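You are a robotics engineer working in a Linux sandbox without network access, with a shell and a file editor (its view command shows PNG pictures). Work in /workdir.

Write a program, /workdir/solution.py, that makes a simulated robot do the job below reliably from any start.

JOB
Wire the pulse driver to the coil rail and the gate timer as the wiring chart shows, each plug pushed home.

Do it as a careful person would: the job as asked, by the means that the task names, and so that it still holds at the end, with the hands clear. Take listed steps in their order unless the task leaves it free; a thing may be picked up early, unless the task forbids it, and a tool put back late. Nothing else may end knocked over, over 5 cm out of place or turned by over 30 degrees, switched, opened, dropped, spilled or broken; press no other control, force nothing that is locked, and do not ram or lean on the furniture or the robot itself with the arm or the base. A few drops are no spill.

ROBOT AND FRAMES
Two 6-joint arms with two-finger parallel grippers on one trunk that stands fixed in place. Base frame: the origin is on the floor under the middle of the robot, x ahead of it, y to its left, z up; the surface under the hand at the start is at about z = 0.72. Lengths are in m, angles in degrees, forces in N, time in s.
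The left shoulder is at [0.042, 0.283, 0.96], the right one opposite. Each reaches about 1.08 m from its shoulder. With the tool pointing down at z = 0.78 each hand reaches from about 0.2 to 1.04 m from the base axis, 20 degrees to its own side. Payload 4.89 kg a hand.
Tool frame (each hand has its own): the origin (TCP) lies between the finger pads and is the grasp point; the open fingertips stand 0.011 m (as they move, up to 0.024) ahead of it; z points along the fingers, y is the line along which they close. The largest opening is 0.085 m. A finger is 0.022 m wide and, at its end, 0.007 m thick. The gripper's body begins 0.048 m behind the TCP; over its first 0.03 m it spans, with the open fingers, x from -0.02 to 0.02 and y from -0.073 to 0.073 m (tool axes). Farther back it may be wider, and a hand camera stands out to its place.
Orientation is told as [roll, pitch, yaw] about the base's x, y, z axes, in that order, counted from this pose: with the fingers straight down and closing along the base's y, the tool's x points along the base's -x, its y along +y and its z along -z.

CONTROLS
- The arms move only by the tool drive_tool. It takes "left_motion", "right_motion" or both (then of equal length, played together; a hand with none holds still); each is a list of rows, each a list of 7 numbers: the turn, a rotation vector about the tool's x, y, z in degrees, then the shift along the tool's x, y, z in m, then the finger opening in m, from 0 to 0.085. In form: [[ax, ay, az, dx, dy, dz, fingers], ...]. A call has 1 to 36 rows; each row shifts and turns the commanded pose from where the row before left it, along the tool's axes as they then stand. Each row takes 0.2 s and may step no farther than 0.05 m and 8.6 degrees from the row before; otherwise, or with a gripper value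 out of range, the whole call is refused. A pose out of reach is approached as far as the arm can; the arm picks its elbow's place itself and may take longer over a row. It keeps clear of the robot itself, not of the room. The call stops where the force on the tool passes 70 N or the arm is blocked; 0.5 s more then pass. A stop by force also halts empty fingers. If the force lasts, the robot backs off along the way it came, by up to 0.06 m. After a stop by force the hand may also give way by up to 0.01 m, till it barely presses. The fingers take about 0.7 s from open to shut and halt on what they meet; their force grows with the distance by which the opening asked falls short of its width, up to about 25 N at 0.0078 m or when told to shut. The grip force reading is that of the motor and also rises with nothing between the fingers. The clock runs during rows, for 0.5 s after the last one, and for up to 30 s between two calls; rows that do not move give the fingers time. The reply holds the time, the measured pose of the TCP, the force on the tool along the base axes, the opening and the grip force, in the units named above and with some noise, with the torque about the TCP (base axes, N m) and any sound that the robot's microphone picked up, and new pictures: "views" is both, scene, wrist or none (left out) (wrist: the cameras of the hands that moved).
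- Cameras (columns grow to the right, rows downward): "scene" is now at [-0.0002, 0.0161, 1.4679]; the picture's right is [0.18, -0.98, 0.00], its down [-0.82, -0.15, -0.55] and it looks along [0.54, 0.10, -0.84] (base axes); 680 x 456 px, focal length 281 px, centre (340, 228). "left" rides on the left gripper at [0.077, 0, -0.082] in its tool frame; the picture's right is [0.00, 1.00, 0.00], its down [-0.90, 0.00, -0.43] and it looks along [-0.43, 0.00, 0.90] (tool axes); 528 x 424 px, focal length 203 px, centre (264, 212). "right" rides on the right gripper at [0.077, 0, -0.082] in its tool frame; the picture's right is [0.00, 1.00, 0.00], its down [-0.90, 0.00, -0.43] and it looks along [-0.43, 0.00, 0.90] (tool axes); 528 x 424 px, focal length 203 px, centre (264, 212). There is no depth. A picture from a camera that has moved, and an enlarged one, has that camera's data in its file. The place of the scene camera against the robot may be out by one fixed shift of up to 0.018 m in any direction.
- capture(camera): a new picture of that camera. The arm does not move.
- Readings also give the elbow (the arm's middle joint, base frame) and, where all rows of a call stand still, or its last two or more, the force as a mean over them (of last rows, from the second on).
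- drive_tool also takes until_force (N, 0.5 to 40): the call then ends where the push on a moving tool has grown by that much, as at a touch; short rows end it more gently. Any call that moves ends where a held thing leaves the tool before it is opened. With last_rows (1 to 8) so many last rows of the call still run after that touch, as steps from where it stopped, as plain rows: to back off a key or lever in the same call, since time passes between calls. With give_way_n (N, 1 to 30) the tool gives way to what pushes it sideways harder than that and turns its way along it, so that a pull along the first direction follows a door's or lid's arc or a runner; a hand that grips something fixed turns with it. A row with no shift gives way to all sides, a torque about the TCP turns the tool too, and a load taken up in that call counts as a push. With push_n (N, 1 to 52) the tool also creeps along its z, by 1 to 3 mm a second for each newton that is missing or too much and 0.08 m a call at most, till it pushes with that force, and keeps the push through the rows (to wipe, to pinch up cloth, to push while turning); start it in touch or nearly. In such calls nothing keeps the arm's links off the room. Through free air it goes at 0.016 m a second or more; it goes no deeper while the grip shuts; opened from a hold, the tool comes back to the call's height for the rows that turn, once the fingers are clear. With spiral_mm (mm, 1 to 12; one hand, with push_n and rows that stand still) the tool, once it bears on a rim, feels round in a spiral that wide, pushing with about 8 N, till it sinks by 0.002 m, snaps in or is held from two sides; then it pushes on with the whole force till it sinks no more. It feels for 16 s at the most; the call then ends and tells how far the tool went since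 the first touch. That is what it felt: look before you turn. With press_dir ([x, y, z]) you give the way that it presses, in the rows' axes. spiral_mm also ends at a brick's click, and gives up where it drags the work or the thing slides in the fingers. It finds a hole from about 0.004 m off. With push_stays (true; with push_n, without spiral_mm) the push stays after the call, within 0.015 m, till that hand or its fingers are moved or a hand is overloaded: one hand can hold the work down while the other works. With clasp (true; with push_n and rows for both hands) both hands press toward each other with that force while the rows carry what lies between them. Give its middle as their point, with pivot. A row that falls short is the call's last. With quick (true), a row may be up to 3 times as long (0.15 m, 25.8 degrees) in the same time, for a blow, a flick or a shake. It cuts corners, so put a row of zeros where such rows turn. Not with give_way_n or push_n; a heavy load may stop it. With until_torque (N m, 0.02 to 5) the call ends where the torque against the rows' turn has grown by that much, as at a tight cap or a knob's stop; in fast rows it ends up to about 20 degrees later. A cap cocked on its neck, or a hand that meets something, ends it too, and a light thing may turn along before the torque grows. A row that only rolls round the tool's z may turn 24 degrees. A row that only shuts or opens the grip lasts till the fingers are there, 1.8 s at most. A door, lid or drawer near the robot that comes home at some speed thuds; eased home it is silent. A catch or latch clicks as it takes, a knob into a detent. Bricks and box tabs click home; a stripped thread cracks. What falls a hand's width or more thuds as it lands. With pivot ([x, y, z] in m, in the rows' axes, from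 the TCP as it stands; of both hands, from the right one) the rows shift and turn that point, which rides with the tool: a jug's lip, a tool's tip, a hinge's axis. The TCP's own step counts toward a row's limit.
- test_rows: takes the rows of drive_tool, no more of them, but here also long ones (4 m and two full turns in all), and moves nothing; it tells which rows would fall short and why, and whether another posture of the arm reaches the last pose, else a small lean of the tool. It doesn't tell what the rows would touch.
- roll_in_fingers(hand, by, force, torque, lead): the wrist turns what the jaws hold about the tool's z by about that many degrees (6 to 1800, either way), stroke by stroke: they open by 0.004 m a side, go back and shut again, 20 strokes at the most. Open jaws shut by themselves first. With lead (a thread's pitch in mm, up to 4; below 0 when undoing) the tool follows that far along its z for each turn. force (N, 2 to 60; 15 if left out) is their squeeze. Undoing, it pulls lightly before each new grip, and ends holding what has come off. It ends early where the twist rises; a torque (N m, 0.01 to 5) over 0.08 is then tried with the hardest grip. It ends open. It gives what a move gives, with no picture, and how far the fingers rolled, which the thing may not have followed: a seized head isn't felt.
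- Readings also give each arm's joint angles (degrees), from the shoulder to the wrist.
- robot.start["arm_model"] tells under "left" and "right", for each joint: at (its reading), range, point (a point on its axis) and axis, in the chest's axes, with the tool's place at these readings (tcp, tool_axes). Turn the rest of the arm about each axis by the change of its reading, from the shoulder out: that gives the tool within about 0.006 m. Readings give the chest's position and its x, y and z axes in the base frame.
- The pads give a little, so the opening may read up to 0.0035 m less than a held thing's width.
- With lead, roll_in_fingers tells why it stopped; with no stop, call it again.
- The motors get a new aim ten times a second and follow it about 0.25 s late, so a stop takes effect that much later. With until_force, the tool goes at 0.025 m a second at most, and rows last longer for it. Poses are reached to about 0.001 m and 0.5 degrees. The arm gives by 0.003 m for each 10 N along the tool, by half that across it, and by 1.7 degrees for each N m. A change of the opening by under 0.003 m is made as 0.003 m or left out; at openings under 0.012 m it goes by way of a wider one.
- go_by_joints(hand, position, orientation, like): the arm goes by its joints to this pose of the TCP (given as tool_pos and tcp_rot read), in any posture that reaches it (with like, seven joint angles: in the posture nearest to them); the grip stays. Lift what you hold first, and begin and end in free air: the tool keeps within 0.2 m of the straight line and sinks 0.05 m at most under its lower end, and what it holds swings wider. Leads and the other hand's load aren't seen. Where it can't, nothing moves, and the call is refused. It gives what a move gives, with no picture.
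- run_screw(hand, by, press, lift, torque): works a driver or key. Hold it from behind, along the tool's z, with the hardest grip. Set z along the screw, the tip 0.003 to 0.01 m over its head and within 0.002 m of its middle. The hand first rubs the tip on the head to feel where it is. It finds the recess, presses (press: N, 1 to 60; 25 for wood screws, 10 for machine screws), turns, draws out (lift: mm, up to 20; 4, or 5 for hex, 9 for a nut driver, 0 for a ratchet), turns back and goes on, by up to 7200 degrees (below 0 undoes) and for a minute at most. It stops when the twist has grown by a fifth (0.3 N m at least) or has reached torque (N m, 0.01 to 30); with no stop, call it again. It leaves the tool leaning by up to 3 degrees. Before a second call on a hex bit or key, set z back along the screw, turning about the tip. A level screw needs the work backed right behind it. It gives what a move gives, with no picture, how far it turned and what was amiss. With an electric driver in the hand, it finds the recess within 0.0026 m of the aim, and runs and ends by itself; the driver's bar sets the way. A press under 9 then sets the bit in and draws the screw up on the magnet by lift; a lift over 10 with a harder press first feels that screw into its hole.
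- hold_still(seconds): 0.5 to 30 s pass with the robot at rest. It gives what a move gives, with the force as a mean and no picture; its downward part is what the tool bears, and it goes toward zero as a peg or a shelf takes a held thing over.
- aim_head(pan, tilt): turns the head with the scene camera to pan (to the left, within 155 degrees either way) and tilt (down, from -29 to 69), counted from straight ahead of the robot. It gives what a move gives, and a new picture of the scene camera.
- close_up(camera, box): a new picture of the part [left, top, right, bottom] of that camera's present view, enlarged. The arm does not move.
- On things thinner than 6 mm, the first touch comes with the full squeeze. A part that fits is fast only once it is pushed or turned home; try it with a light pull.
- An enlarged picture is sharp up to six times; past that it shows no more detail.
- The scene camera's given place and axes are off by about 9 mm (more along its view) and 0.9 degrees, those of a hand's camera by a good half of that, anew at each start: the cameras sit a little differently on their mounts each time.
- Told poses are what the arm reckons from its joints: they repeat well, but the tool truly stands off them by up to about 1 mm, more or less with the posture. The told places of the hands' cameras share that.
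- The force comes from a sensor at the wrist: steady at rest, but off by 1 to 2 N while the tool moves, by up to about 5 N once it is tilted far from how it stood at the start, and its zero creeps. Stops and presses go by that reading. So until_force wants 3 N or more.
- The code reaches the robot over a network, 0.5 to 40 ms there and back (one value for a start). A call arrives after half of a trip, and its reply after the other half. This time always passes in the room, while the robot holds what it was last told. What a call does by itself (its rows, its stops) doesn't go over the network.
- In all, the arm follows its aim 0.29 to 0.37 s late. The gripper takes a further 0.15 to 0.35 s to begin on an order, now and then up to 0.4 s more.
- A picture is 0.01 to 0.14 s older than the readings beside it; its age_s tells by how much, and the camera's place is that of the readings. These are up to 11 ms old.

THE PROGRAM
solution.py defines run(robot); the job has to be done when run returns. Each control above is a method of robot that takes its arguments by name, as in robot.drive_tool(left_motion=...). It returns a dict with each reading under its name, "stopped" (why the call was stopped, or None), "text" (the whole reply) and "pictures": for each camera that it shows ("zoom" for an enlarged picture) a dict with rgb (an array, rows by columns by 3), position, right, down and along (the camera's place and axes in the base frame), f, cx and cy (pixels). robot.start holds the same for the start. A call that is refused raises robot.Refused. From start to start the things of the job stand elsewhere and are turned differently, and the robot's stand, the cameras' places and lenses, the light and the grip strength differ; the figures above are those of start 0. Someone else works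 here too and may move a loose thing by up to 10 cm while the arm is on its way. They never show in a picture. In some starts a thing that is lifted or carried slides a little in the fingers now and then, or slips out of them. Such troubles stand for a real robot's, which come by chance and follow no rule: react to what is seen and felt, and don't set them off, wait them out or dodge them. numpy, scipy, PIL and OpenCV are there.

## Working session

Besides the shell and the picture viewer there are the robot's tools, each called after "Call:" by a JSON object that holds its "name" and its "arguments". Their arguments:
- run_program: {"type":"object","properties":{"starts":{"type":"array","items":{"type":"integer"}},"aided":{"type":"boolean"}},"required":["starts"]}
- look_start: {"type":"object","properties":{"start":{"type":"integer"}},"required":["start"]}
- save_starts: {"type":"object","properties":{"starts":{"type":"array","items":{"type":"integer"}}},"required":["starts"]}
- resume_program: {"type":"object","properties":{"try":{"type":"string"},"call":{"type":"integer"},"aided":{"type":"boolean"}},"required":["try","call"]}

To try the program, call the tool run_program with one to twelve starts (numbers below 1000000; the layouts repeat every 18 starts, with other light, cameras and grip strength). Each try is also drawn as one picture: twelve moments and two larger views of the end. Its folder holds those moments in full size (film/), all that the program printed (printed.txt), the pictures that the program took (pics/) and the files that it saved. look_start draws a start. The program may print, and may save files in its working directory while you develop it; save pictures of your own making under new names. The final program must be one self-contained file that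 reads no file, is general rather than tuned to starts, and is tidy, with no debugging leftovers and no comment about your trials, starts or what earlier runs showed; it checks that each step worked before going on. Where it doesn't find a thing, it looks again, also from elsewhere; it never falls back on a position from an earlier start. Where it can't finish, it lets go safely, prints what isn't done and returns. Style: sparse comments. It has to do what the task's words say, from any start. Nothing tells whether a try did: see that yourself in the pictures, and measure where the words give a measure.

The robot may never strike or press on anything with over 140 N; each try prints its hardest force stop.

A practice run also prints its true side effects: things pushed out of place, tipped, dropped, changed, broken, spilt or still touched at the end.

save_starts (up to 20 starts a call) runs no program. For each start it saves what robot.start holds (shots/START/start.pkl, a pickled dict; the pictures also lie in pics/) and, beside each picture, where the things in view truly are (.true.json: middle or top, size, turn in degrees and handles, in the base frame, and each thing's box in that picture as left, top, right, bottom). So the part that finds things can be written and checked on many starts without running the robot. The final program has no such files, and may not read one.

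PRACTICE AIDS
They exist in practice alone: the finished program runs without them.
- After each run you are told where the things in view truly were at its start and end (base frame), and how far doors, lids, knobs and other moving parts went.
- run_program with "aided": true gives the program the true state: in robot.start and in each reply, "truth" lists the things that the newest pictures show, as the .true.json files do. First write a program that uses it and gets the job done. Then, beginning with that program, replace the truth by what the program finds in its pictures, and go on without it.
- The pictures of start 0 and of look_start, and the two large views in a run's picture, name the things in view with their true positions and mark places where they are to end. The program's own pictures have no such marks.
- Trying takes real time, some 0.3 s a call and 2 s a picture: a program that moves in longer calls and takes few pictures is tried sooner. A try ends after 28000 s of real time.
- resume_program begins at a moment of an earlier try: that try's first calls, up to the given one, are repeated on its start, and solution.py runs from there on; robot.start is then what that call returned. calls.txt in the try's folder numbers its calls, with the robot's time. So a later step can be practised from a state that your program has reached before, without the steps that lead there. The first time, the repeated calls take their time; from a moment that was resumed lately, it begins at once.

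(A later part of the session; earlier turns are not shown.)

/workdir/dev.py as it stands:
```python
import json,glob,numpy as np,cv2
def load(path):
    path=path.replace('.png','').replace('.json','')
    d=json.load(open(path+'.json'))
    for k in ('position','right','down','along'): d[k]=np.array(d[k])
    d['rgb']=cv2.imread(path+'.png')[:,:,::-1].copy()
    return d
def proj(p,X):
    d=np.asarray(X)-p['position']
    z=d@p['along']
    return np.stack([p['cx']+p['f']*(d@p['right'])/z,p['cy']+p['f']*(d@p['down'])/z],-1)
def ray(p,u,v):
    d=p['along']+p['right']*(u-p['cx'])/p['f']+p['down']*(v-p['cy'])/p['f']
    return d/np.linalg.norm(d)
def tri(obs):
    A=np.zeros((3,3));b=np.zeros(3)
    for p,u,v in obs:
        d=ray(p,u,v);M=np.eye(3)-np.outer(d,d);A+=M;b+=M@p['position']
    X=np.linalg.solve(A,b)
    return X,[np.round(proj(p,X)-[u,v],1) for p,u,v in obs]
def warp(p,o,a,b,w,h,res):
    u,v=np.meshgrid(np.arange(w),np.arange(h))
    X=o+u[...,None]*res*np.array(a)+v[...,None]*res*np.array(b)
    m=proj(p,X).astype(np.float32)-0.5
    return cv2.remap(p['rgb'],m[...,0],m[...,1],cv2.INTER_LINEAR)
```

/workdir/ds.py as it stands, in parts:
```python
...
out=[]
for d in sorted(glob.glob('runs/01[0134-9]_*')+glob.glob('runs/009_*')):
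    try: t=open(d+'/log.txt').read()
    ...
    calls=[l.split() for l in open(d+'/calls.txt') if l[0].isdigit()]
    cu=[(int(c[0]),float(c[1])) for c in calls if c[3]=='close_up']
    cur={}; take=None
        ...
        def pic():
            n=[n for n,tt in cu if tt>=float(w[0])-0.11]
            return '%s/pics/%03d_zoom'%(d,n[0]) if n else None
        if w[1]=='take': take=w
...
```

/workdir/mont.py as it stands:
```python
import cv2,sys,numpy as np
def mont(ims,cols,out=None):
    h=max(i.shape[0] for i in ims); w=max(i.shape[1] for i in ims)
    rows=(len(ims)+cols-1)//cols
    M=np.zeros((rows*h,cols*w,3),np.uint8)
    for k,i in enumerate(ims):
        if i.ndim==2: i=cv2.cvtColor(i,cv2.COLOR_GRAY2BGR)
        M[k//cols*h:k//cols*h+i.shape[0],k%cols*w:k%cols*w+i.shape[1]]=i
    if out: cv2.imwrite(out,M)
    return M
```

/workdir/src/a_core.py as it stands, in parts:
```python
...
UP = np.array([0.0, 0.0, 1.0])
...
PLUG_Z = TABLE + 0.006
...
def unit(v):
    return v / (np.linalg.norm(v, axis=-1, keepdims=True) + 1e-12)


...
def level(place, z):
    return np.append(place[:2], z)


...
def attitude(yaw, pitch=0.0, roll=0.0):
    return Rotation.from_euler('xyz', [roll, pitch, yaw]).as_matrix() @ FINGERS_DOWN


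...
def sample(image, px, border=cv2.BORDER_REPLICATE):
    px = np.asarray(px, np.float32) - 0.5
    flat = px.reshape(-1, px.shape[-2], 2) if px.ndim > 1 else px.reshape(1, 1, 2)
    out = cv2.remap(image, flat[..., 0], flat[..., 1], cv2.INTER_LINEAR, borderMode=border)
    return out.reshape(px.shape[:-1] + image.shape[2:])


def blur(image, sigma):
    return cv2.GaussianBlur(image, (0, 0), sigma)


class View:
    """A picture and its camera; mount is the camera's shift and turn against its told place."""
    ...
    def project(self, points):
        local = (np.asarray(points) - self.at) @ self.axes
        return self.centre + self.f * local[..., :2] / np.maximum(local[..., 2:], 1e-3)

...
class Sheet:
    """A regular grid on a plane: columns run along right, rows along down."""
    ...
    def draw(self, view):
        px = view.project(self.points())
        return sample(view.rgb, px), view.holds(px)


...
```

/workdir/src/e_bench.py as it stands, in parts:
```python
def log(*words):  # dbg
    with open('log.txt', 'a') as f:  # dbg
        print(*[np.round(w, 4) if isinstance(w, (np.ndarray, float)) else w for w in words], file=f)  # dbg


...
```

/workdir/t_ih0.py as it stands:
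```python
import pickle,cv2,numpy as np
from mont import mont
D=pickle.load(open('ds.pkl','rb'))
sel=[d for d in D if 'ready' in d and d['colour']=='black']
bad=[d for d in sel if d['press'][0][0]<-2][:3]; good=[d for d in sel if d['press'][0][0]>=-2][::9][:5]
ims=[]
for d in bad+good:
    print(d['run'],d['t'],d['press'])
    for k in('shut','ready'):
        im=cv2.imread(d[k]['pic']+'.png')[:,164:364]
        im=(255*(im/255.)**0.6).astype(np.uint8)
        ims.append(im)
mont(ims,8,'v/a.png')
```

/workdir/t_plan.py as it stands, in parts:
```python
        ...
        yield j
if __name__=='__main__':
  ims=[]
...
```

View /workdir/v/a.png

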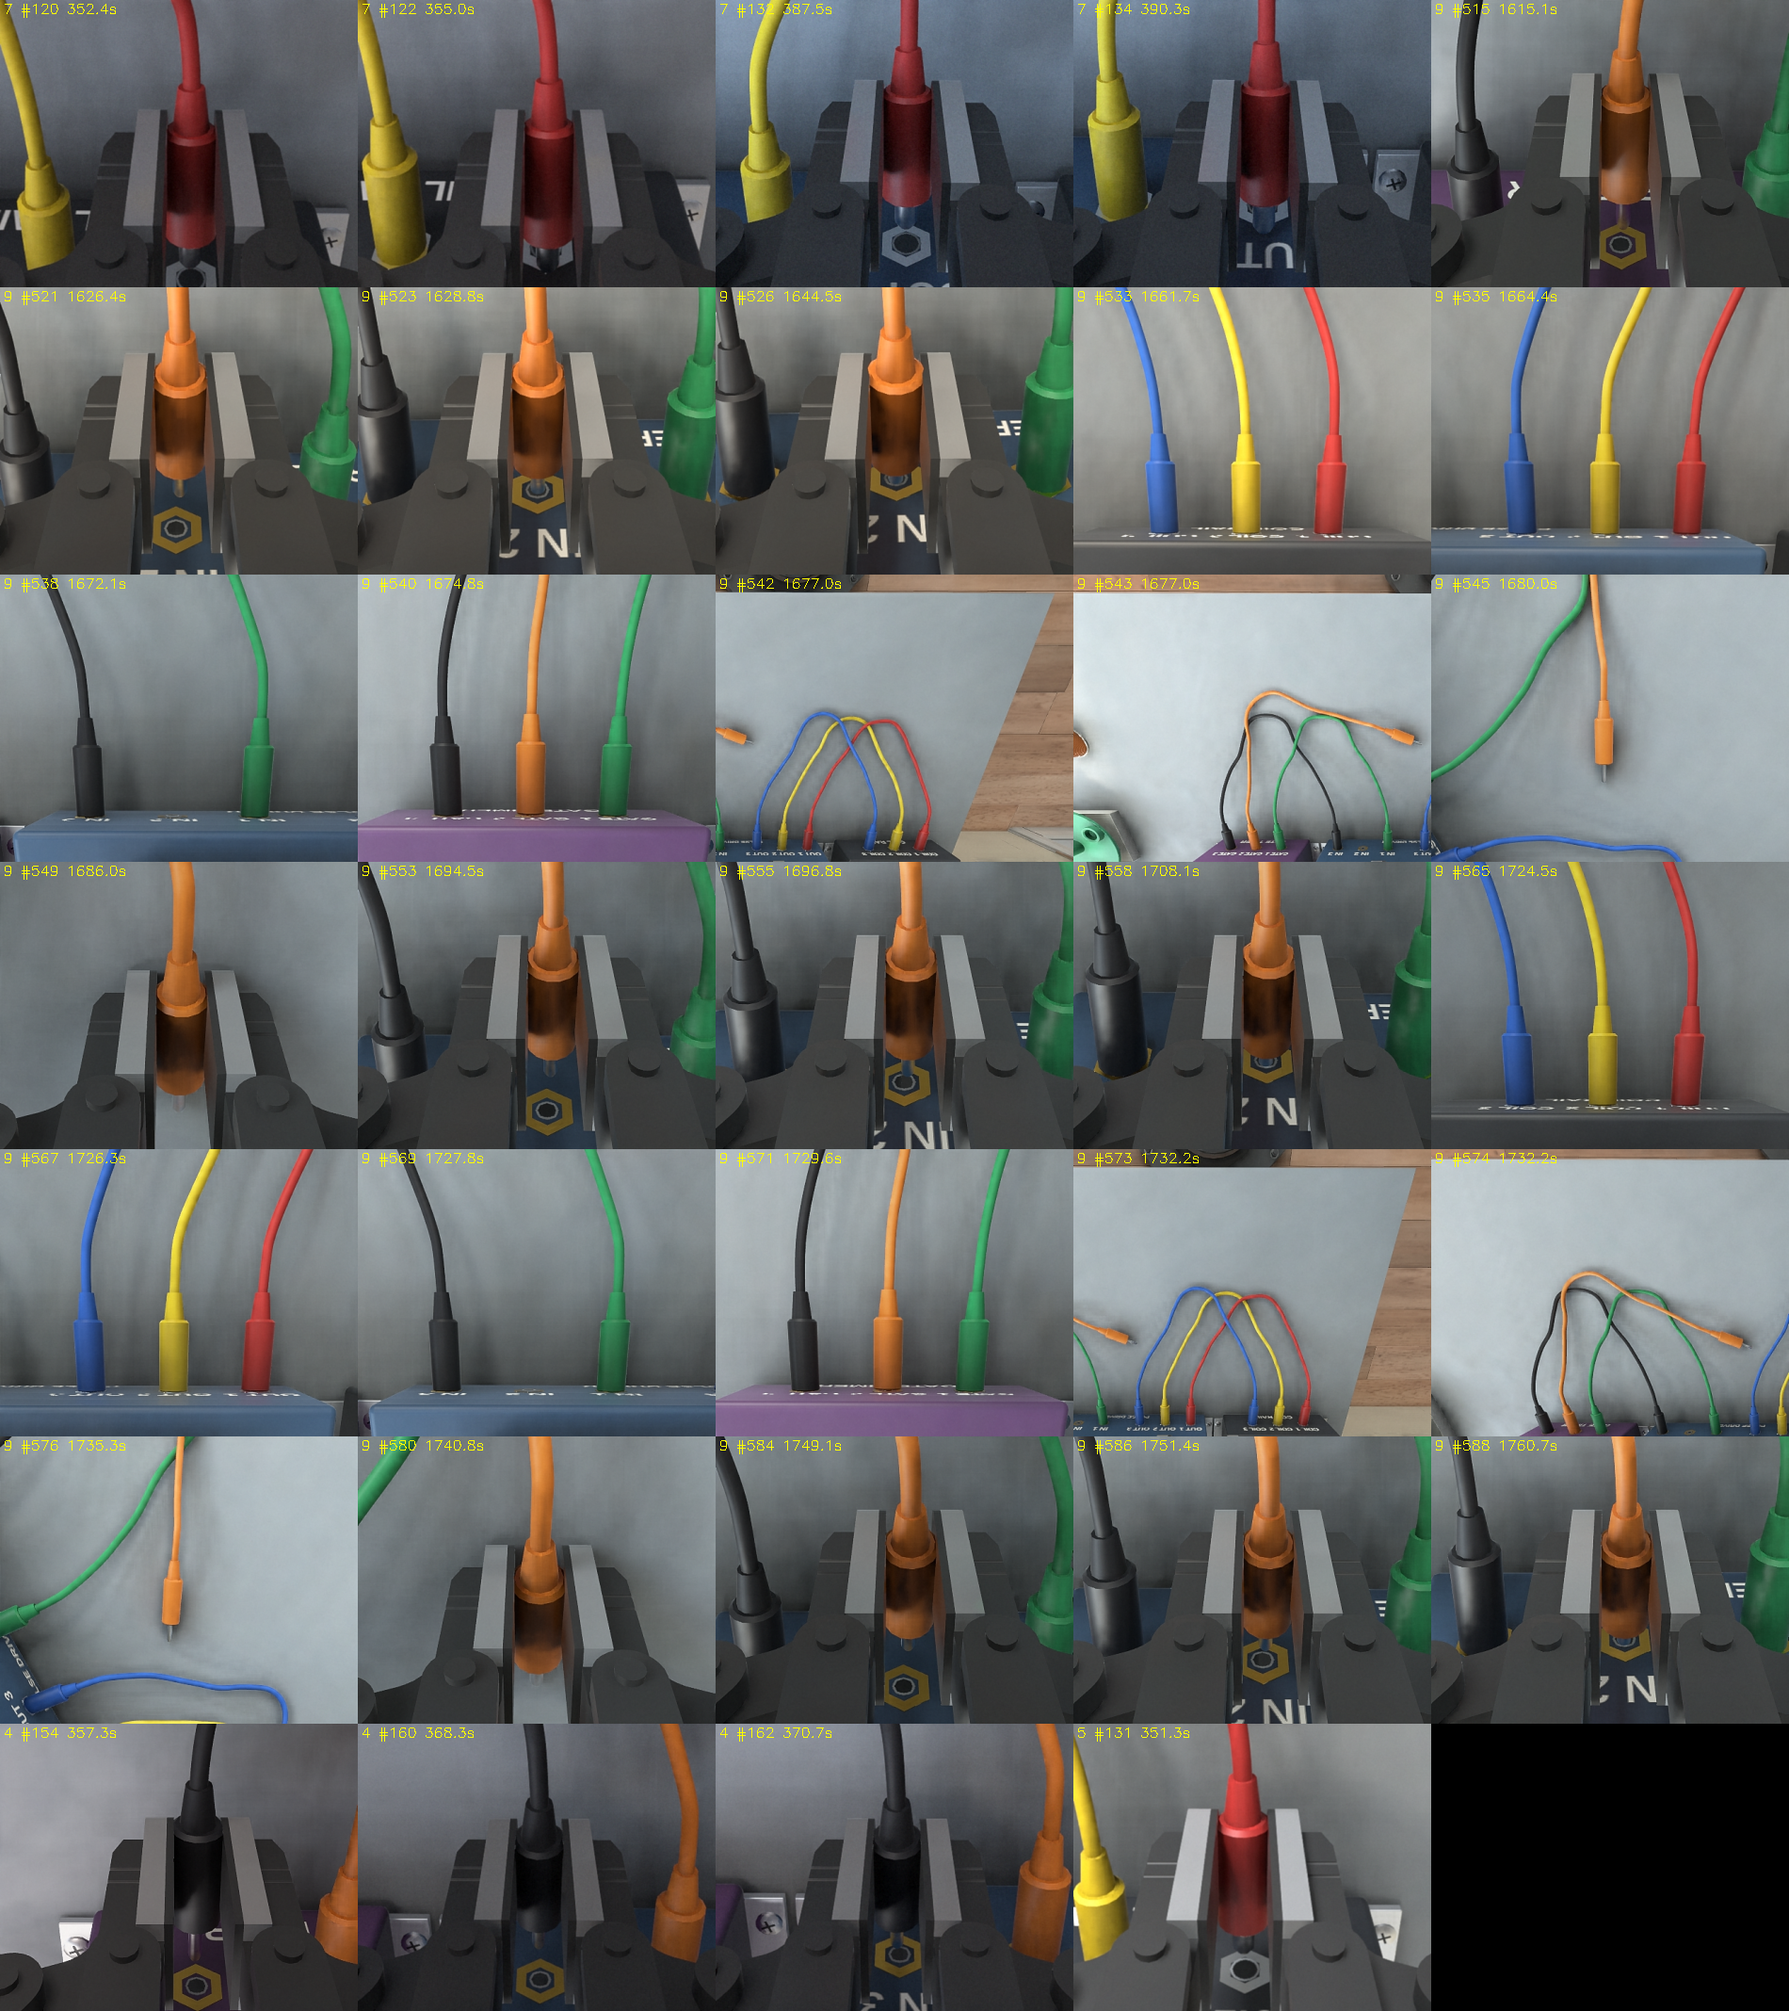

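```bash
cd /workdir && sed -i "s/sorted(glob.glob('runs\/01\[0134-9\]_\*')+glob.glob('runs\/009_\*'))/sorted(glob.glob('runs\/01[13-9]_*')+glob.glob('runs\/0[2-9]*'))/" ds.py && python3 ds.py && python3 t_ih0.py
```

```text
Traceback (most recent call last):
  File "/workdir/ds.py", line 25, in <module>
    cur[hand]=dict(run=d,hand=hand,colour=take[2],behind=float(take[3]),mount=mount[hand],t=float(w[0]),
                                                         ~~~~~^^^^^^^^^
ValueError: could not convert string to float: 'OUT'
```

```bash
cd /workdir && grep -h take runs/011_start4/log.txt | head -2 | cut -c1-120; sed -i "s/behind=float(take\[3\])/behind=float(next(x for x in take[3:] if x.startswith('0.')))/" ds.py && python3 ds.py && python3 t_ih0.py
```

```text
  20.8 take red COIL 1 0.005 False 0.054 0.075 -5 0.9793 | l [0.6099, -0.0925, 0.8693] [0.1, 0.1, -4.8] [-0.1, 0.2, 0.1]
  39.2 take red OUT 1 0.005 False 0.126 0.063 -11 0.9846 | r [0.5347, -0.112, 0.8698] [0.1, 0.2, -10.8] [1.2, -0.1, 0.3]
255 177
runs/011_start3 435.8 [(-14, False), (7, False)][ WARN:0@0.010] global loadsave.cpp:275 findDecoder imread_('runs/011_start3/pics/252_zoom.png'): can't open/read file: check file path/integrity
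Traceback (most recent call last):
  File "/workdir/t_ih0.py", line 10, in <module>
    im=cv2.imread(d[k]['pic']+'.png')[:,164:364]
       ~~~~~~~~~~~~~~~~~~~~~~~~~~~~~~^^^^^^^^^^^
TypeError: 'NoneType' object is not subscriptable
```

```bash
cd /workdir && ls runs/011_start3/pics | grep png | tr '\n' ' ' | cut -c1-900; echo; grep close_up runs/011_start3/calls.txt | awk '{print $1}' | tr '\n' ' ' | cut -c1-600
```

```text
000_left.png 000_right.png 000_scene.png 002_zoom.png 003_zoom.png 005_zoom.png 006_zoom.png 009_zoom.png 010_zoom.png 014_zoom.png 016_zoom.png 017_zoom.png 021_zoom.png 026_zoom.png 030_zoom.png 035_zoom.png 042_zoom.png 050_zoom.png 055_zoom.png 056_zoom.png 060_zoom.png 065_zoom.png 069_zoom.png 071_zoom.png 076_zoom.png 081_zoom.png 089_zoom.png 094_zoom.png 095_zoom.png 097_zoom.png 102_zoom.png 106_zoom.png 108_zoom.png 112_zoom.png 117_zoom.png 124_zoom.png 129_zoom.png 130_zoom.png 132_zoom.png 137_zoom.png 148_zoom.png 150_zoom.png 152_zoom.png 156_zoom.png 158_zoom.png 159_zoom.png 161_zoom.png 168_zoom.png 179_zoom.png 181_zoom.png 183_zoom.png 186_zoom.png 188_zoom.png 189_zoom.png 193_zoom.png 197_zoom.png 201_zoom.png 205_zoom.png 209_zoom.png 216_zoom.png 220_zoom.png 221_zoom.png 225_zoom.png 228_zoom.png 230_zoom.png 231_zoom.png 233_zoom.png 237_zoom.png 239_zoom.png 2

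2 3 5 6 8 9 12 14 15 18 22 25 29 34 40 44 45 48 52 55 57 61 65 71 75 76 78 82 85 87 91 95 101 105 106 108 112 121 123 125 128 130 131 133 139 148 150 152 155 157 158 161 165 168 172 176 182 186 187 190 193 195 196 198 201 203 204 207 209 211 214 216 217 220 222 226 231 232 235 243 244 246 252 255 257 261 266 268 278 282 284 286 289 291 292 295 297 299 302 304 305 307 309 313 318 319 321 325 329 331 336 337 339 340 342 343 345 346 348 349 351 352 354 355 
```

```bash
cd /workdir && python3 - <<'EOF'
s=open('ds.py').read()
s=s.replace("cu=[(int(c[0]),float(c[1])) for c in calls if c[3]=='close_up']","fs=sorted([f for f in glob.glob(d+'/pics/*.png') if '/000_' not in f],key=lambda f:int(f.split('/')[-1].split('_')[0]))\n    cu=[(f[:-4],float(c[1])) for f,c in zip(fs,[c for c in calls if c[3] in('close_up','capture')])]")
s=s.replace("'%s/pics/%03d_zoom'%(d,n[0]) if n","n[0] if n")
open('ds.py','w').write(s)
EOF
python3 ds.py && python3 t_ih0.py
```

```text
255 177
runs/011_start3 435.8 [(-14, False), (7, False)]
runs/011_start3 601.0 [(-13, False), (3, True)]
runs/013_start4 343.6 [(-11, False), (-4, False)]
runs/011_start10 134.7 [(1, True)]
runs/011_start8 271.3 [(1, True)]
runs/013_start5 876.4 [(4, True)]
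```

View /workdir/v/a.png

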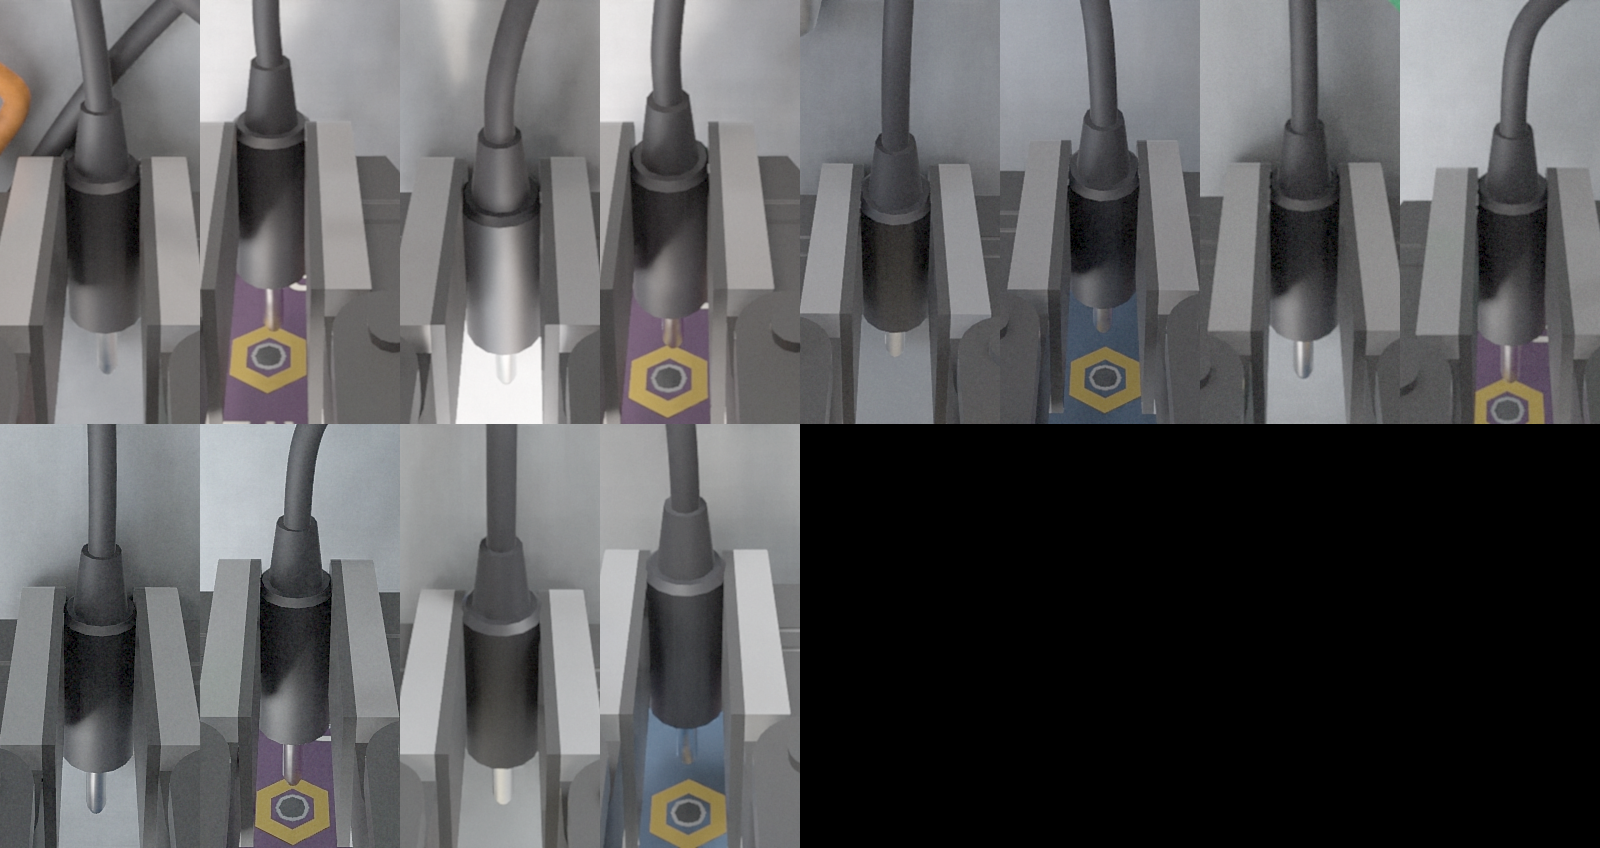

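```bash
cd /workdir && cat > t_ih1.py <<'EOF'
import pickle,sys
from dev import load
from mont import mont
exec(open('src/a_core.py').read())
D=pickle.load(open('ds.pkl','rb'))
def get(d,k):
    e=d[k]; v=View(load(e['pic']),d['mount']); r=np.radians(e['rot'])
    return v,e['at'],attitude(r[2],r[1],r[0])
# flat ones: lay the picture on the plane of the axis, and on the plane of the top line
ims=[]
sel=[d for d in D if 'ready' in d and d['press'][0]==(1,True) and d['run'].startswith('runs/011')][::4][:8]
for d in sel:
    v,at,axes=get(d,'shut')
    f=-axes[:,0]; f=unit(level(f,0))
    mid=level(at,PLUG_Z)+f*(d['ahead']-0.014)
    for z in (0,0.006):
        sh=Sheet(mid+z*UP,-np.cross(UP,f),-f,0.02,0.07,0.0001)
        im=sh.draw(v)[0]; im=(255*(im/255)**0.6).astype(np.uint8)[:,:,::-1].copy()
        for s in range(-35,35):
            r=int(350-s*10); cv2.line(im,(0,r),(25 if s%5==0 else 10,r),(0,255,255),1)
        for s in range(-9,10):
            cv2.line(im,(100+s*10,0),(100+s*10,20 if s%5==0 else 10),(0,255,255),1)
        ims.append(im)
mont(ims,8,'v/a.png')
EOF
python3 t_ih1.py
```

```text
(no output)
```

View /workdir/v/a.png

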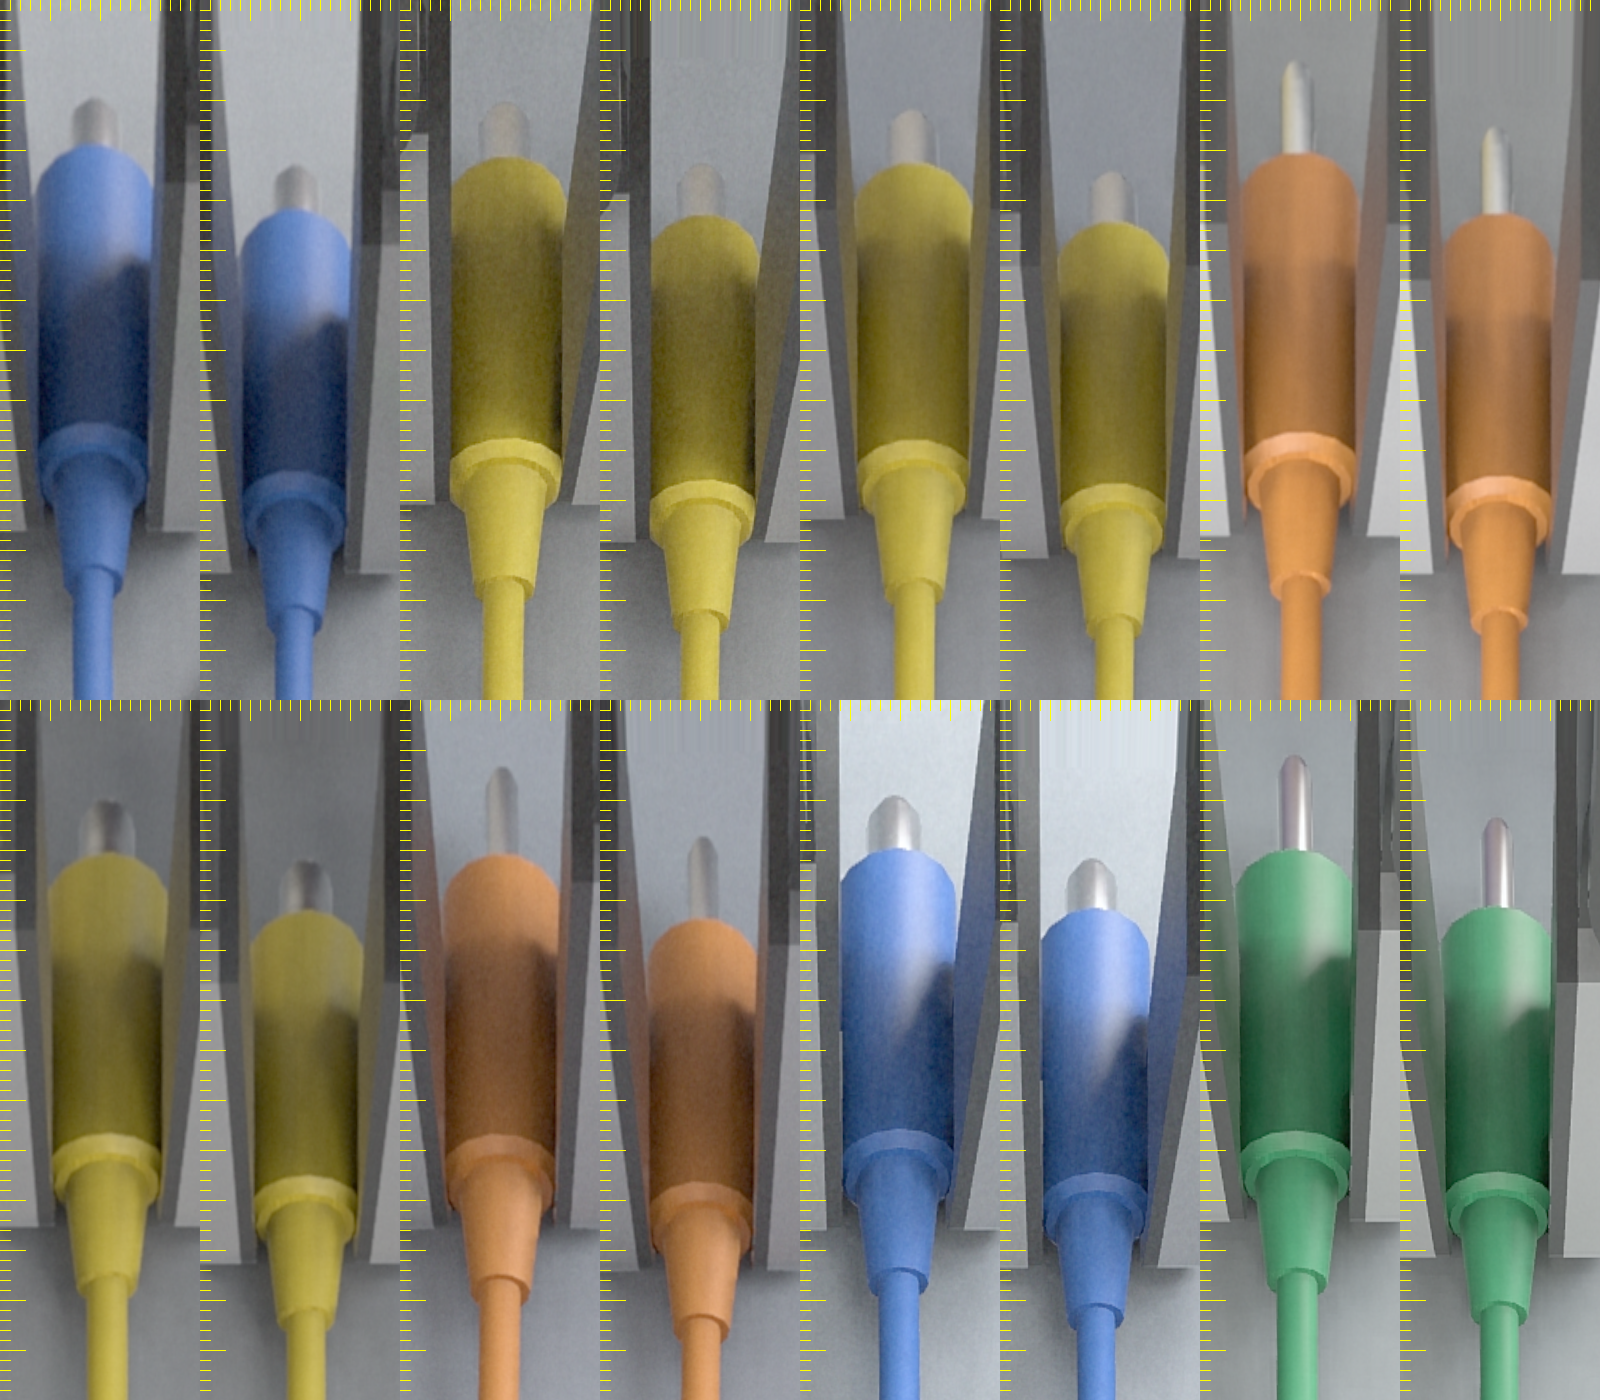

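```bash
cd /workdir && cat > src/d2_held.py <<'EOF'


def plug_outline():
    """The edges of a plug that is seen from behind and above: short strokes (along, across, up) and weights."""
    def rim(along, radius, first, last):
        angles = np.radians(np.linspace(first, last, 7))
        return np.column_stack([along + 0 * angles, radius * np.sin(angles), radius * np.cos(angles)])

    flank = np.linspace((-19, 3.8, 0), (-25.5, 2.9, 0), 7)
    edges = [(rim(14, 5.6, 0, 55), 1.0), (rim(-13, 5.6, 0, 60), 1.0), (rim(-14, 4.7, 0, 50), 0.3), (flank, 0.5),
             (rim(-26, 2.8, 0, 60), 0.3), (rim(-26, 2.8, 90, 130), 0.3)]
    strokes = np.concatenate([np.stack([edge[:-1], edge[1:]], 1) * [1, side, 1] for edge, _ in edges for side in (1, -1)])
    weights = np.repeat([weight for _, weight in edges], 12)
    return strokes / 1000, weights / weights.sum()


def plug_in_fingers(view, at, axes, expected):
    """Where the held plug is against the TCP (ahead, across, below) and how far its pin points down, with a score."""
    strokes, weights = plug_outline()
    image = np.log(view.rgb + 12)
    ray = unit((at + axes @ (expected[:3] * [-1, 1, 1]) - view.at) @ axes * [-1, 0, 1])
    ways = np.array([[ray[2], 0, -ray[0], 0], [0, 1, 0, 0], [0, 0, 0, 1], [*ray, 0]])
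    pose = np.array(expected)
    for sigma, steps, counts in ((0.4, (0.0005, 0.0005, 0.04, 0), (16, 2, 13, 0)), (0.2, (0.0002, 0.0002, 0.012, 0), (3, 2, 5, 0))):
        sigma *= view.f / 130
        slopes = [sigma * cv2.Sobel(blur(image, sigma), cv2.CV_32F, dx, 1 - dx) / 8 for dx in (1, 0)]
        poses = pose + np.array(list(itertools.product(*(s * np.arange(-n, n + 1) for s, n in zip(steps, counts))))) @ ways
        ahead, across, below, dip = poses.T[..., None, None]
        along, side, up = np.moveaxis(strokes, -1, 0)
        local = np.stack([-(ahead + along * np.cos(dip) + up * np.sin(dip)), across + side,
                          below + along * np.sin(dip) - up * np.cos(dip)], -1)
        px = view.project(at + local @ axes.T)
        way = unit(px[..., 1, :] - px[..., 0, :])
        change = sample(slopes[0], px.mean(2)) * way[..., 1:] - sample(slopes[1], px.mean(2)) * way[..., :1]
        strength = np.linalg.norm(change, axis=-1)
        scores = strength / (strength + 0.1) @ weights
        pose = poses[scores.argmax()]
    return pose, scores.max()
EOF
cat > t_ih2.py <<'EOF'
import pickle,sys,time
from dev import load
from mont import mont
exec(open('src/a_core.py').read());exec(open('src/d2_held.py').read())
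from multiprocessing import Pool
cv2.setNumThreads(1)
D=[d for d in pickle.load(open('ds.pkl','rb')) if 'ready' in d and d['press']]
def get(d,k):
    e=d[k]; v=View(load(e['pic']),d['mount']); r=np.radians(e['rot'])
    return v,e['at'],attitude(r[2],r[1],r[0])
def one(d):
    exp=np.array([d['ahead']-0.014,0,d['below'],0])
    t=time.time()
    return exp,[plug_in_fingers(*get(d,k),exp) for k in('shut','ready')],time.time()-t
def draw(d,k,pose):
    v,at,axes=get(d,k); s,_=plug_outline()
    ahead,across,below,dip=pose; along,side,up=np.moveaxis(s,-1,0)
    local=np.stack([-(ahead+along*np.cos(dip)+up*np.sin(dip)),across+side,below+along*np.sin(dip)-up*np.cos(dip)],-1)
    px=v.project(at+local@axes.T).mean(1)
    im=(255*(v.rgb/255)**0.7).astype(np.uint8)[:,:,::-1].copy()
    for p in px: cv2.circle(im,(int(p[0]),int(p[1])),1,(255,0,255),-1)
    im=im[30:400,194:334].copy(); cv2.putText(im,'%.0f'%np.degrees(dip),(2,14),0,0.5,(0,255,255),1)
    return im
if __name__=='__main__':
    R=Pool(8).map(one,D); pickle.dump(R,open('ih.pkl','wb'))
    flat=[]
    for d,(exp,(a,b),t) in zip(D,R):
        f=lambda p:np.round(np.append((p[0]-exp)[:3]*1000,np.degrees(p[0][3])),1).tolist()+[round(p[1],2)]
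        if abs(a[0][3])>0.06 or abs(b[0][3])>0.06 or d['press'][0][0]<-2 or np.abs(a[0]-b[0])[:3].max()>0.0008: print(d['run'][5:],d['t'],d['colour'],f(a),f(b),d['press'])
        else: flat.append(f(a)+f(b))
    flat=np.array(flat);print(len(flat),flat.mean(0).round(2),flat.std(0).round(2),flat.min(0),flat.max(0),t,sep='\n')
EOF
nproc; python3 t_ih2.py
```

```text
2
011_start10 278.1 orange [-0.2, 1.2, 0.2, 9.2, np.float64(0.65)] [-0.2, 0.5, 0.2, 6.2, np.float64(0.67)] [(6, True)]
011_start3 435.8 black [0.4, 0.3, -0.3, 1.6, np.float64(0.61)] [-0.6, 1.0, 0.4, 1.6, np.float64(0.62)] [(-14, False), (7, False)]
011_start3 601.0 black [0.6, 1.0, -0.5, 7.6, np.float64(0.6)] [0.8, 1.2, -0.6, 8.3, np.float64(0.61)] [(-13, False), (3, True)]
011_start4 80.1 yellow [0.0, -0.7, 0.0, 1.6, np.float64(0.63)] [1.0, -0.8, -0.8, 0.7, np.float64(0.67)] [(-1, True)]
011_start4 283.7 orange [0.2, -1.2, -0.1, 3.9, np.float64(0.62)] [0.2, -1.0, -0.1, 3.9, np.float64(0.66)] [(0, True)]
011_start4 368.4 green [-0.2, 0.3, 0.1, 0.0, np.float64(0.57)] [-0.6, -0.8, 0.5, -0.7, np.float64(0.64)] [(2, True)]
011_start5 338.7 blue [3.5, -0.5, -2.8, -23.6, np.float64(0.54)] [0.2, -0.7, -0.2, 1.6, np.float64(0.58)] [(2, True)]
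011_start6 271.4 blue [0.4, -0.8, -0.3, 5.3, np.float64(0.57)] [0.2, -0.3, -0.2, 5.3, np.float64(0.6)] [(0, True)]
011_start7 314.2 blue [0.0, -0.7, 0.0, 0.7, np.float64(0.59)] [-0.2, 0.2, 0.2, 0.9, np.float64(0.62)] [(1, True)]
011_start7 406.3 green [0.4, -0.8, -0.3, 4.6, np.float64(0.55)] [0.0, -0.3, 0.0, 4.6, np.float64(0.64)] [(3, True)]
011_start7 473.4 black [5.0, -0.3, -4.4, 3.2, np.float64(0.49)] [5.6, -0.2, -4.9, 5.7, np.float64(0.58)] [(0, True)]
011_start8 235.0 green [0.7, 0.5, -0.6, 5.0, np.float64(0.5)] [0.8, 0.8, -0.6, 0.9, np.float64(0.64)] [(0, True)]
011_start8 367.2 black [0.2, 0.0, -0.1, 0.9, np.float64(0.7)] [-0.8, 0.8, 0.6, 0.7, np.float64(0.67)] [(2, True)]
011_start8 427.6 orange [1.7, 0.8, -1.4, 7.8, np.float64(0.61)] [1.8, 1.0, -1.5, 7.6, np.float64(0.66)] [(-13, False), (5, True), (8, False), (5, False)]
013_start10 444.8 orange [0.8, 0.8, -0.7, 5.3, np.float64(0.61)] [0.6, 0.7, -0.5, 5.3, np.float64(0.64)] [(-12, False), (4, True)]
013_start10 452.6 orange [0.8, -0.8, -0.6, 6.9, np.float64(0.66)] [0.9, -0.3, -0.7, 6.9, np.float64(0.68)] [(-3, False), (3, True)]
013_start10 498.4 green [0.5, -0.7, -0.4, 6.2, np.float64(0.67)] [0.4, 0.2, -0.3, 6.9, np.float64(0.64)] [(-11, False), (4, True)]
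013_start3 252.4 red [0.8, 0.7, -0.6, 5.3, np.float64(0.66)] [0.4, 0.7, -0.3, 4.6, np.float64(0.63)] [(4, True)]
013_start3 259.9 red [0.8, 0.8, -0.6, 6.9, np.float64(0.61)] [1.2, 0.8, -0.9, 7.6, np.float64(0.62)] [(1, True)]
013_start3 652.8 orange [4.8, 1.0, -3.9, -0.7, np.float64(0.68)] [4.0, 0.7, -3.3, -1.4, np.float64(0.68)] [(-13, False), (2, True)]
013_start4 278.5 orange [0.2, 0.2, -0.2, 3.9, np.float64(0.57)] [0.2, -0.7, -0.1, 4.6, np.float64(0.66)] [(0, False), (3, True)]
013_start4 343.6 black [0.2, -1.4, -0.1, 10.1, np.float64(0.72)] [0.2, -0.7, -0.1, 10.8, np.float64(0.69)] [(-11, False), (-4, False)]
013_start4 413.1 black [0.6, -0.5, -0.5, 9.9, np.float64(0.67)] [1.0, -0.8, -0.8, 9.2, np.float64(0.67)] [(-13, False), (3, False), (2, True)]
013_start4 471.2 yellow [-0.2, -1.4, 0.2, 1.6, np.float64(0.64)] [-0.2, -0.5, 0.2, 0.9, np.float64(0.66)] [(0, True)]
013_start4 710.1 green [0.0, 0.3, 0.0, 1.6, np.float64(0.54)] [0.2, -0.7, -0.1, 0.7, np.float64(0.63)] [(1, True)]
013_start5 326.4 red [0.6, -0.7, -0.5, 8.3, np.float64(0.57)] [1.3, -0.2, -1.1, 5.5, np.float64(0.68)] [(-2, False), (5, True)]
013_start5 337.5 red [2.6, 0.8, -2.0, -3.9, np.float64(0.68)] [2.9, -0.5, -2.2, -5.0, np.float64(0.63)] [(-7, False), (9, False)]
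013_start5 538.6 red [0.2, 1.2, -0.2, 1.4, np.float64(0.62)] [0.2, -0.3, -0.2, 0.9, np.float64(0.62)] [(2, True)]
013_start5 776.3 orange [0.5, -0.3, -0.5, 6.2, np.float64(0.62)] [1.3, 0.2, -1.1, 6.9, np.float64(0.63)] [(2, True)]
013_start5 783.8 orange [0.4, 0.5, -0.3, 3.2, np.float64(0.62)] [0.4, -0.2, -0.3, 3.9, np.float64(0.63)] [(2, True)]
013_start5 826.9 blue [0.0, -1.2, 0.0, 0.9, np.float64(0.59)] [0.0, 0.0, 0.0, 1.6, np.float64(0.62)] [(2, True)]
013_start5 834.4 blue [0.9, 0.5, -0.8, 6.9, np.float64(0.61)] [0.4, -0.7, -0.3, 3.9, np.float64(0.59)] [(3, True)]
013_start5 876.4 black [-1.3, 0.7, 1.1, 4.6, np.float64(0.69)] [-1.7, -0.5, 1.4, 5.3, np.float64(0.7)] [(4, True)]
013_start5 885.1 black [-0.2, -1.0, 0.2, 0.9, np.float64(0.63)] [0.0, 0.2, 0.0, 0.9, np.float64(0.65)] [(1, True)]
013_start6 258.5 yellow [1.1, -1.2, -1.0, 8.5, np.float64(0.63)] [0.9, -0.3, -0.8, 8.5, np.float64(0.69)] [(-4, False), (3, True)]
013_start6 312.2 blue [-0.2, 1.0, 0.2, 1.6, np.float64(0.62)] [0.0, -0.5, 0.0, 1.6, np.float64(0.59)] [(1, True)]
013_start6 320.1 blue [0.9, -0.5, -0.9, 9.9, np.float64(0.64)] [0.9, -0.3, -0.8, 10.1, np.float64(0.61)] [(-4, False), (4, True)]
013_start6 489.3 black [-1.0, 0.2, 0.8, 3.2, np.float64(0.7)] [-0.8, -0.3, 0.6, 3.9, np.float64(0.65)] [(2, True)]
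013_start7 331.3 red [1.4, -0.5, -1.0, -9.2, np.float64(0.59)] [1.0, 0.0, -0.7, -9.9, np.float64(0.67)] [(-7, False), (6, False)]
013_start7 339.4 red [1.4, 0.3, -1.2, -6.9, np.float64(0.64)] [1.7, 0.0, -1.4, -7.6, np.float64(0.64)] [(-8, False), (5, False)]
013_start7 629.3 red [0.4, -0.5, -0.3, 6.9, np.float64(0.57)] [0.6, -0.2, -0.4, 6.9, np.float64(0.68)] [(0, False), (3, True)]
013_start7 657.0 red [0.2, 1.2, -0.2, -3.9, np.float64(0.67)] [0.5, 0.0, -0.5, -5.3, np.float64(0.65)] [(2, True)]
013_start7 1227.6 blue [0.4, -0.5, -0.3, 3.9, np.float64(0.55)] [0.0, 0.2, 0.0, 0.0, np.float64(0.63)] [(1, True)]
013_start7 1236.0 blue [1.0, 1.0, -0.9, 9.9, np.float64(0.62)] [1.5, 0.0, -1.3, 9.2, np.float64(0.65)] [(-5, False), (7, True)]
013_start8 243.8 red [1.4, 0.5, -1.1, -6.2, np.float64(0.58)] [2.0, 0.8, -1.6, -6.2, np.float64(0.68)] [(-8, False), (4, False), (4, True)]
013_start8 251.7 red [0.5, 0.7, -0.4, 5.5, np.float64(0.67)] [0.0, 0.5, 0.0, 5.3, np.float64(0.66)] [(3, True)]
013_start8 548.7 black [0.2, 0.3, -0.2, 0.7, np.float64(0.58)] [0.6, 1.2, -0.5, 0.7, np.float64(0.66)] [(0, True)]
013_start8 556.3 black [-1.2, 0.8, 0.9, 4.6, np.float64(0.74)] [-1.4, 0.2, 1.1, 4.6, np.float64(0.71)] [(-3, False), (5, True)]
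013_start8 614.1 orange [1.2, 0.7, -0.9, 7.6, np.float64(0.65)] [0.8, 0.3, -0.6, 6.9, np.float64(0.68)] [(-6, False), (3, True)]
013_start9 320.0 red [0.8, 0.0, -0.6, 6.2, np.float64(0.67)] [0.0, 0.5, 0.0, 5.5, np.float64(0.63)] [(0, False), (6, True)]
013_start9 327.6 red [1.0, 1.2, -0.7, -4.6, np.float64(0.56)] [1.0, 0.8, -0.8, -3.9, np.float64(0.66)] [(1, True)]
013_start9 1543.0 green [0.4, 0.2, -0.3, 5.3, np.float64(0.64)] [-0.2, 0.8, 0.1, 5.3, np.float64(0.62)] [(-5, False), (2, True)]
013_start9 1592.4 orange [1.0, 0.5, -0.8, 11.5, np.float64(0.65)] [0.6, 0.5, -0.4, 10.8, np.float64(0.67)] [(-10, False), (-6, False)]
013_start9 1686.0 orange [1.0, -0.2, -0.7, 11.5, np.float64(0.68)] [1.0, 0.7, -0.7, 11.5, np.float64(0.69)] [(-13, False), (-7, False)]
013_start9 1740.8 orange [1.6, 0.0, -1.2, 15.4, np.float64(0.69)] [1.7, 0.8, -1.3, 15.4, np.float64(0.68)] [(-12, False)]
122
[ 0.01  0.13 -0.01  1.13  0.6   0.05  0.09 -0.04  0.83  0.64]
[0.29 0.65 0.22 0.66 0.04 0.34 0.61 0.26 0.9  0.02]
[-0.6  -1.4  -0.6  -1.4   0.52 -1.   -1.   -0.7  -2.3   0.58]
[0.8  1.2  0.5  3.   0.7  1.   1.   0.8  3.2  0.69]
1.0475223064422607
```

```bash
cd /workdir && python3 - <<'EOF'
import pickle
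s=pickle.load(open('shots/7/start.pkl','rb'))
for h in('left','right'):
    print(h)
    m=s['arm_model'][h]
    for k,v in m.items():
        if isinstance(v,list) and isinstance(v[0],dict):
            for j in v: print('  ',j)
        else: print(' ',k,v)
print({k:v for k,v in s.items() if k not in('arm_model','pictures','text')})
EOF
grep TROUBLE runs/013_start[47]/log.txt | grep arrive | cut -d'|' -f1,2 | sed 's/TROUBLE the right hand did not arrive (None)//; s/runs.013_//; s/.log.txt//' | cut -c1-85
```

```text
left
  at [17.88, 9.18, 0.0, 89.7, 98.89, 89.98, 17.91]
  range [[-170.0, 170.0], [-95.0, 112.0], [0.0, 0.0], [2.0, 164.0], [-66.0, 273.0], [-170.0, 170.0], [-175.0, 175.0]]
  point [[0.06, 0.42, 0.0], [0.0176, 0.2887, 0.0], [0.0176, 0.2887, 0.0], [0.1224, 0.3925, 0.4196], [0.491, 0.2736, 0.359], [0.452, 0.1527, 0.359], [0.5471, 0.122, 0.259]]
  axis [[0.0, 0.0, -1.0], [0.3071, 0.9517, 0.0], [0.0, 0.0, 0.0], [0.3071, 0.9517, 0.0], [-0.3071, -0.9517, 0.0], [0.9517, -0.3071, 0.0001], [0.0, 0.0003, 1.0]]
  slides [False, False, False, False, False, False, False]
  tcp [0.5471, 0.1219, 0.117]
  tool_axes [[-1.0, -0.0004, 0.0], [-0.0004, 1.0, -0.0003], [0.0, -0.0003, -1.0]]
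right
  at [-24.8, -4.83, 0.0, 105.2, 100.34, 89.95, -24.74]
  range [[-170.0, 170.0], [-95.0, 112.0], [0.0, 0.0], [2.0, 164.0], [-66.0, 273.0], [-170.0, 170.0], [-175.0, 175.0]]
  point [[0.06, -0.42, 0.0], [0.1179, -0.2947, 0.0], [0.1179, -0.2947, 0.0], [0.0305, -0.3986, 0.4235], [0.3805, -0.5604, 0.3529], [0.4338, -0.4451, 0.3529], [0.5245, -0.4869, 0.2529]]
  axis [[0.0, 0.0, 1.0], [0.4194, 0.9078, 0.0], [0.0, 0.0, 0.0], [0.4194, 0.9078, 0.0], [-0.4194, -0.9078, 0.0], [-0.9078, 0.4194, 0.0005], [-0.0001, 0.0009, -1.0]]
  slides [False, False, False, False, False, False, False]
  tcp [0.5245, -0.4868, 0.1108]
  tool_axes [[-1.0, 0.0011, 0.0001], [0.0011, 1.0, 0.0009], [-0.0001, 0.0009, -1.0]]
{'stopped': None, 'time_s': 0.0, 'left_tool_pos': [0.547, 0.1222, 1.077], 'left_tcp_rot': [0.0, 0.0, 0.0], 'left_force': [0.0, 0.0, 0.0], 'left_moment': [0.0, 0.0, 0.0], 'left_width': 0.0851, 'left_finger_force': 0.0, 'left_joint angles': [17.9, 9.2, 0.0, 89.7, 98.9, 90.0, 17.9], 'left_elbow': [0.1221, 0.3928, 1.38], 'right_tool_pos': [0.5247, -0.4864, 1.0707], 'right_tcp_rot': [0.1, 0.0, 0.0], 'right_force': [0.0, 0.0, 0.0], 'right_moment': [0.0, 0.0, 0.0], 'right_width': 0.0851, 'right_finger_force': 0.1, 'right_joint angles': [-24.8, -4.8, 0.0, 105.2, 100.3, 90.0, -24.7], 'right_elbow': [0.0309, -0.3989, 1.3831], 'chest position': [-0.0, -0.0001, 0.96], 'chest axes': [[1.0, 0.0004, 0.0], [-0.0004, 1.0, 0.0], [0.0, 0.0, 1.0]], 'head pan, tilt': [-28.8, 64.5]}
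start4: 521.5  | r [0.2637, -0.4285, 0.897] [0.2, 0.0, 46.3] [0.0, 0.3, -0.4] 0.0125 
start4: 566.5  | r [0.2645, -0.3932, 0.8881] [0.2, -0.1, 45.2] [0.3, 0.1, -0.4] 0.012
start4: 611.7  | r [0.2813, -0.3866, 0.879] [0.2, 0.0, -47.1] [0.2, 0.1, -0.5] 0.0125
start7:  61.9  | r [0.2745, -0.4354, 0.9107] [0.1, 0.0, -51.6] [-0.1, 0.4, 0.7] 0.012
start7: 469.0  | r [0.2616, -0.2431, 0.7873] [0.1, -0.1, -63.5] [-0.7, 0.3, 0.8] 0.01
start7: 549.4  | r [0.2539, -0.2338, 0.7867] [0.1, 0.0, -44.2] [-1.3, 0.4, 1.2] 0.026
start7: 762.8  | r [0.2788, -0.3257, 0.8359] [-0.1, -0.1, 25.1] [-0.7, 0.1, 1.2] 0.01
start7: 802.2  | r [0.2719, -0.3168, 0.8393] [0.1, -0.2, 30.9] [0.0, 0.6, 0.9] 0.0124
start7: 830.9  | r [0.3165, -0.4209, 0.8129] [0.2, 0.0, -37.1] [-1.1, 0.1, 1.4] 0.026
start7: 848.5  | r [0.3168, -0.3455, 0.7897] [-0.1, 0.2, -36.6] [-0.8, 0.7, 1.2] 0.01
start7: 876.8  | r [0.2658, -0.3093, 0.8413] [0.3, -0.1, 36.2] [-0.2, -0.1, 0.9] 0.01
start7: 915.5  | r [0.2682, -0.3137, 0.8406] [0.1, 0.2, 33.9] [-0.2, 0.7, 0.9] 0.0124
start7: 943.2  | r [0.3141, -0.4267, 0.8179] [-0.1, 0.0, -29.3] [-0.6, 0.5, 1.0] 0.02
start7: 959.6  | r [0.3161, -0.3475, 0.793] [0.1, 0.1, -33.1] [-1.2, -0.3, 1.2] 0.016
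start7:1146.2  | r [0.314, -0.4059, 0.817] [-0.1, -0.1, -83.8] [-1.3, 0.8, 1.3] 0.026
start7:1163.2  | r [0.3133, -0.4053, 0.8188] [-0.1, 0.1, -77.9] [-1.7, 0.1, 1.7] 0.02
start7:1314.3  | r [0.2681, -0.2643, 0.809] [0.2, 0.0, -51.6] [-1.6, 0.6, 0.8] 0.0124
start7:1375.4  | r [0.2689, -0.2656, 0.8081] [0.1, 0.1, -51.6] [-0.9, 0.1, 0.6] 0.012
start7:1519.6  | r [0.3011, -0.338, 0.819] [0.3, -0.3, 58.4] [-1.7, 0.8, 1.7] 0.0168 
start7:1537.0  | r [0.3005, -0.3387, 0.8186] [0.2, 0.0, 59.0] [-1.8, 1.2, 1.3] 0.0168
start7:1554.7  | r [0.3002, -0.3388, 0.8196] [0.1, 0.0, 61.4] [-1.3, 1.0, 1.0] 0.0168
```

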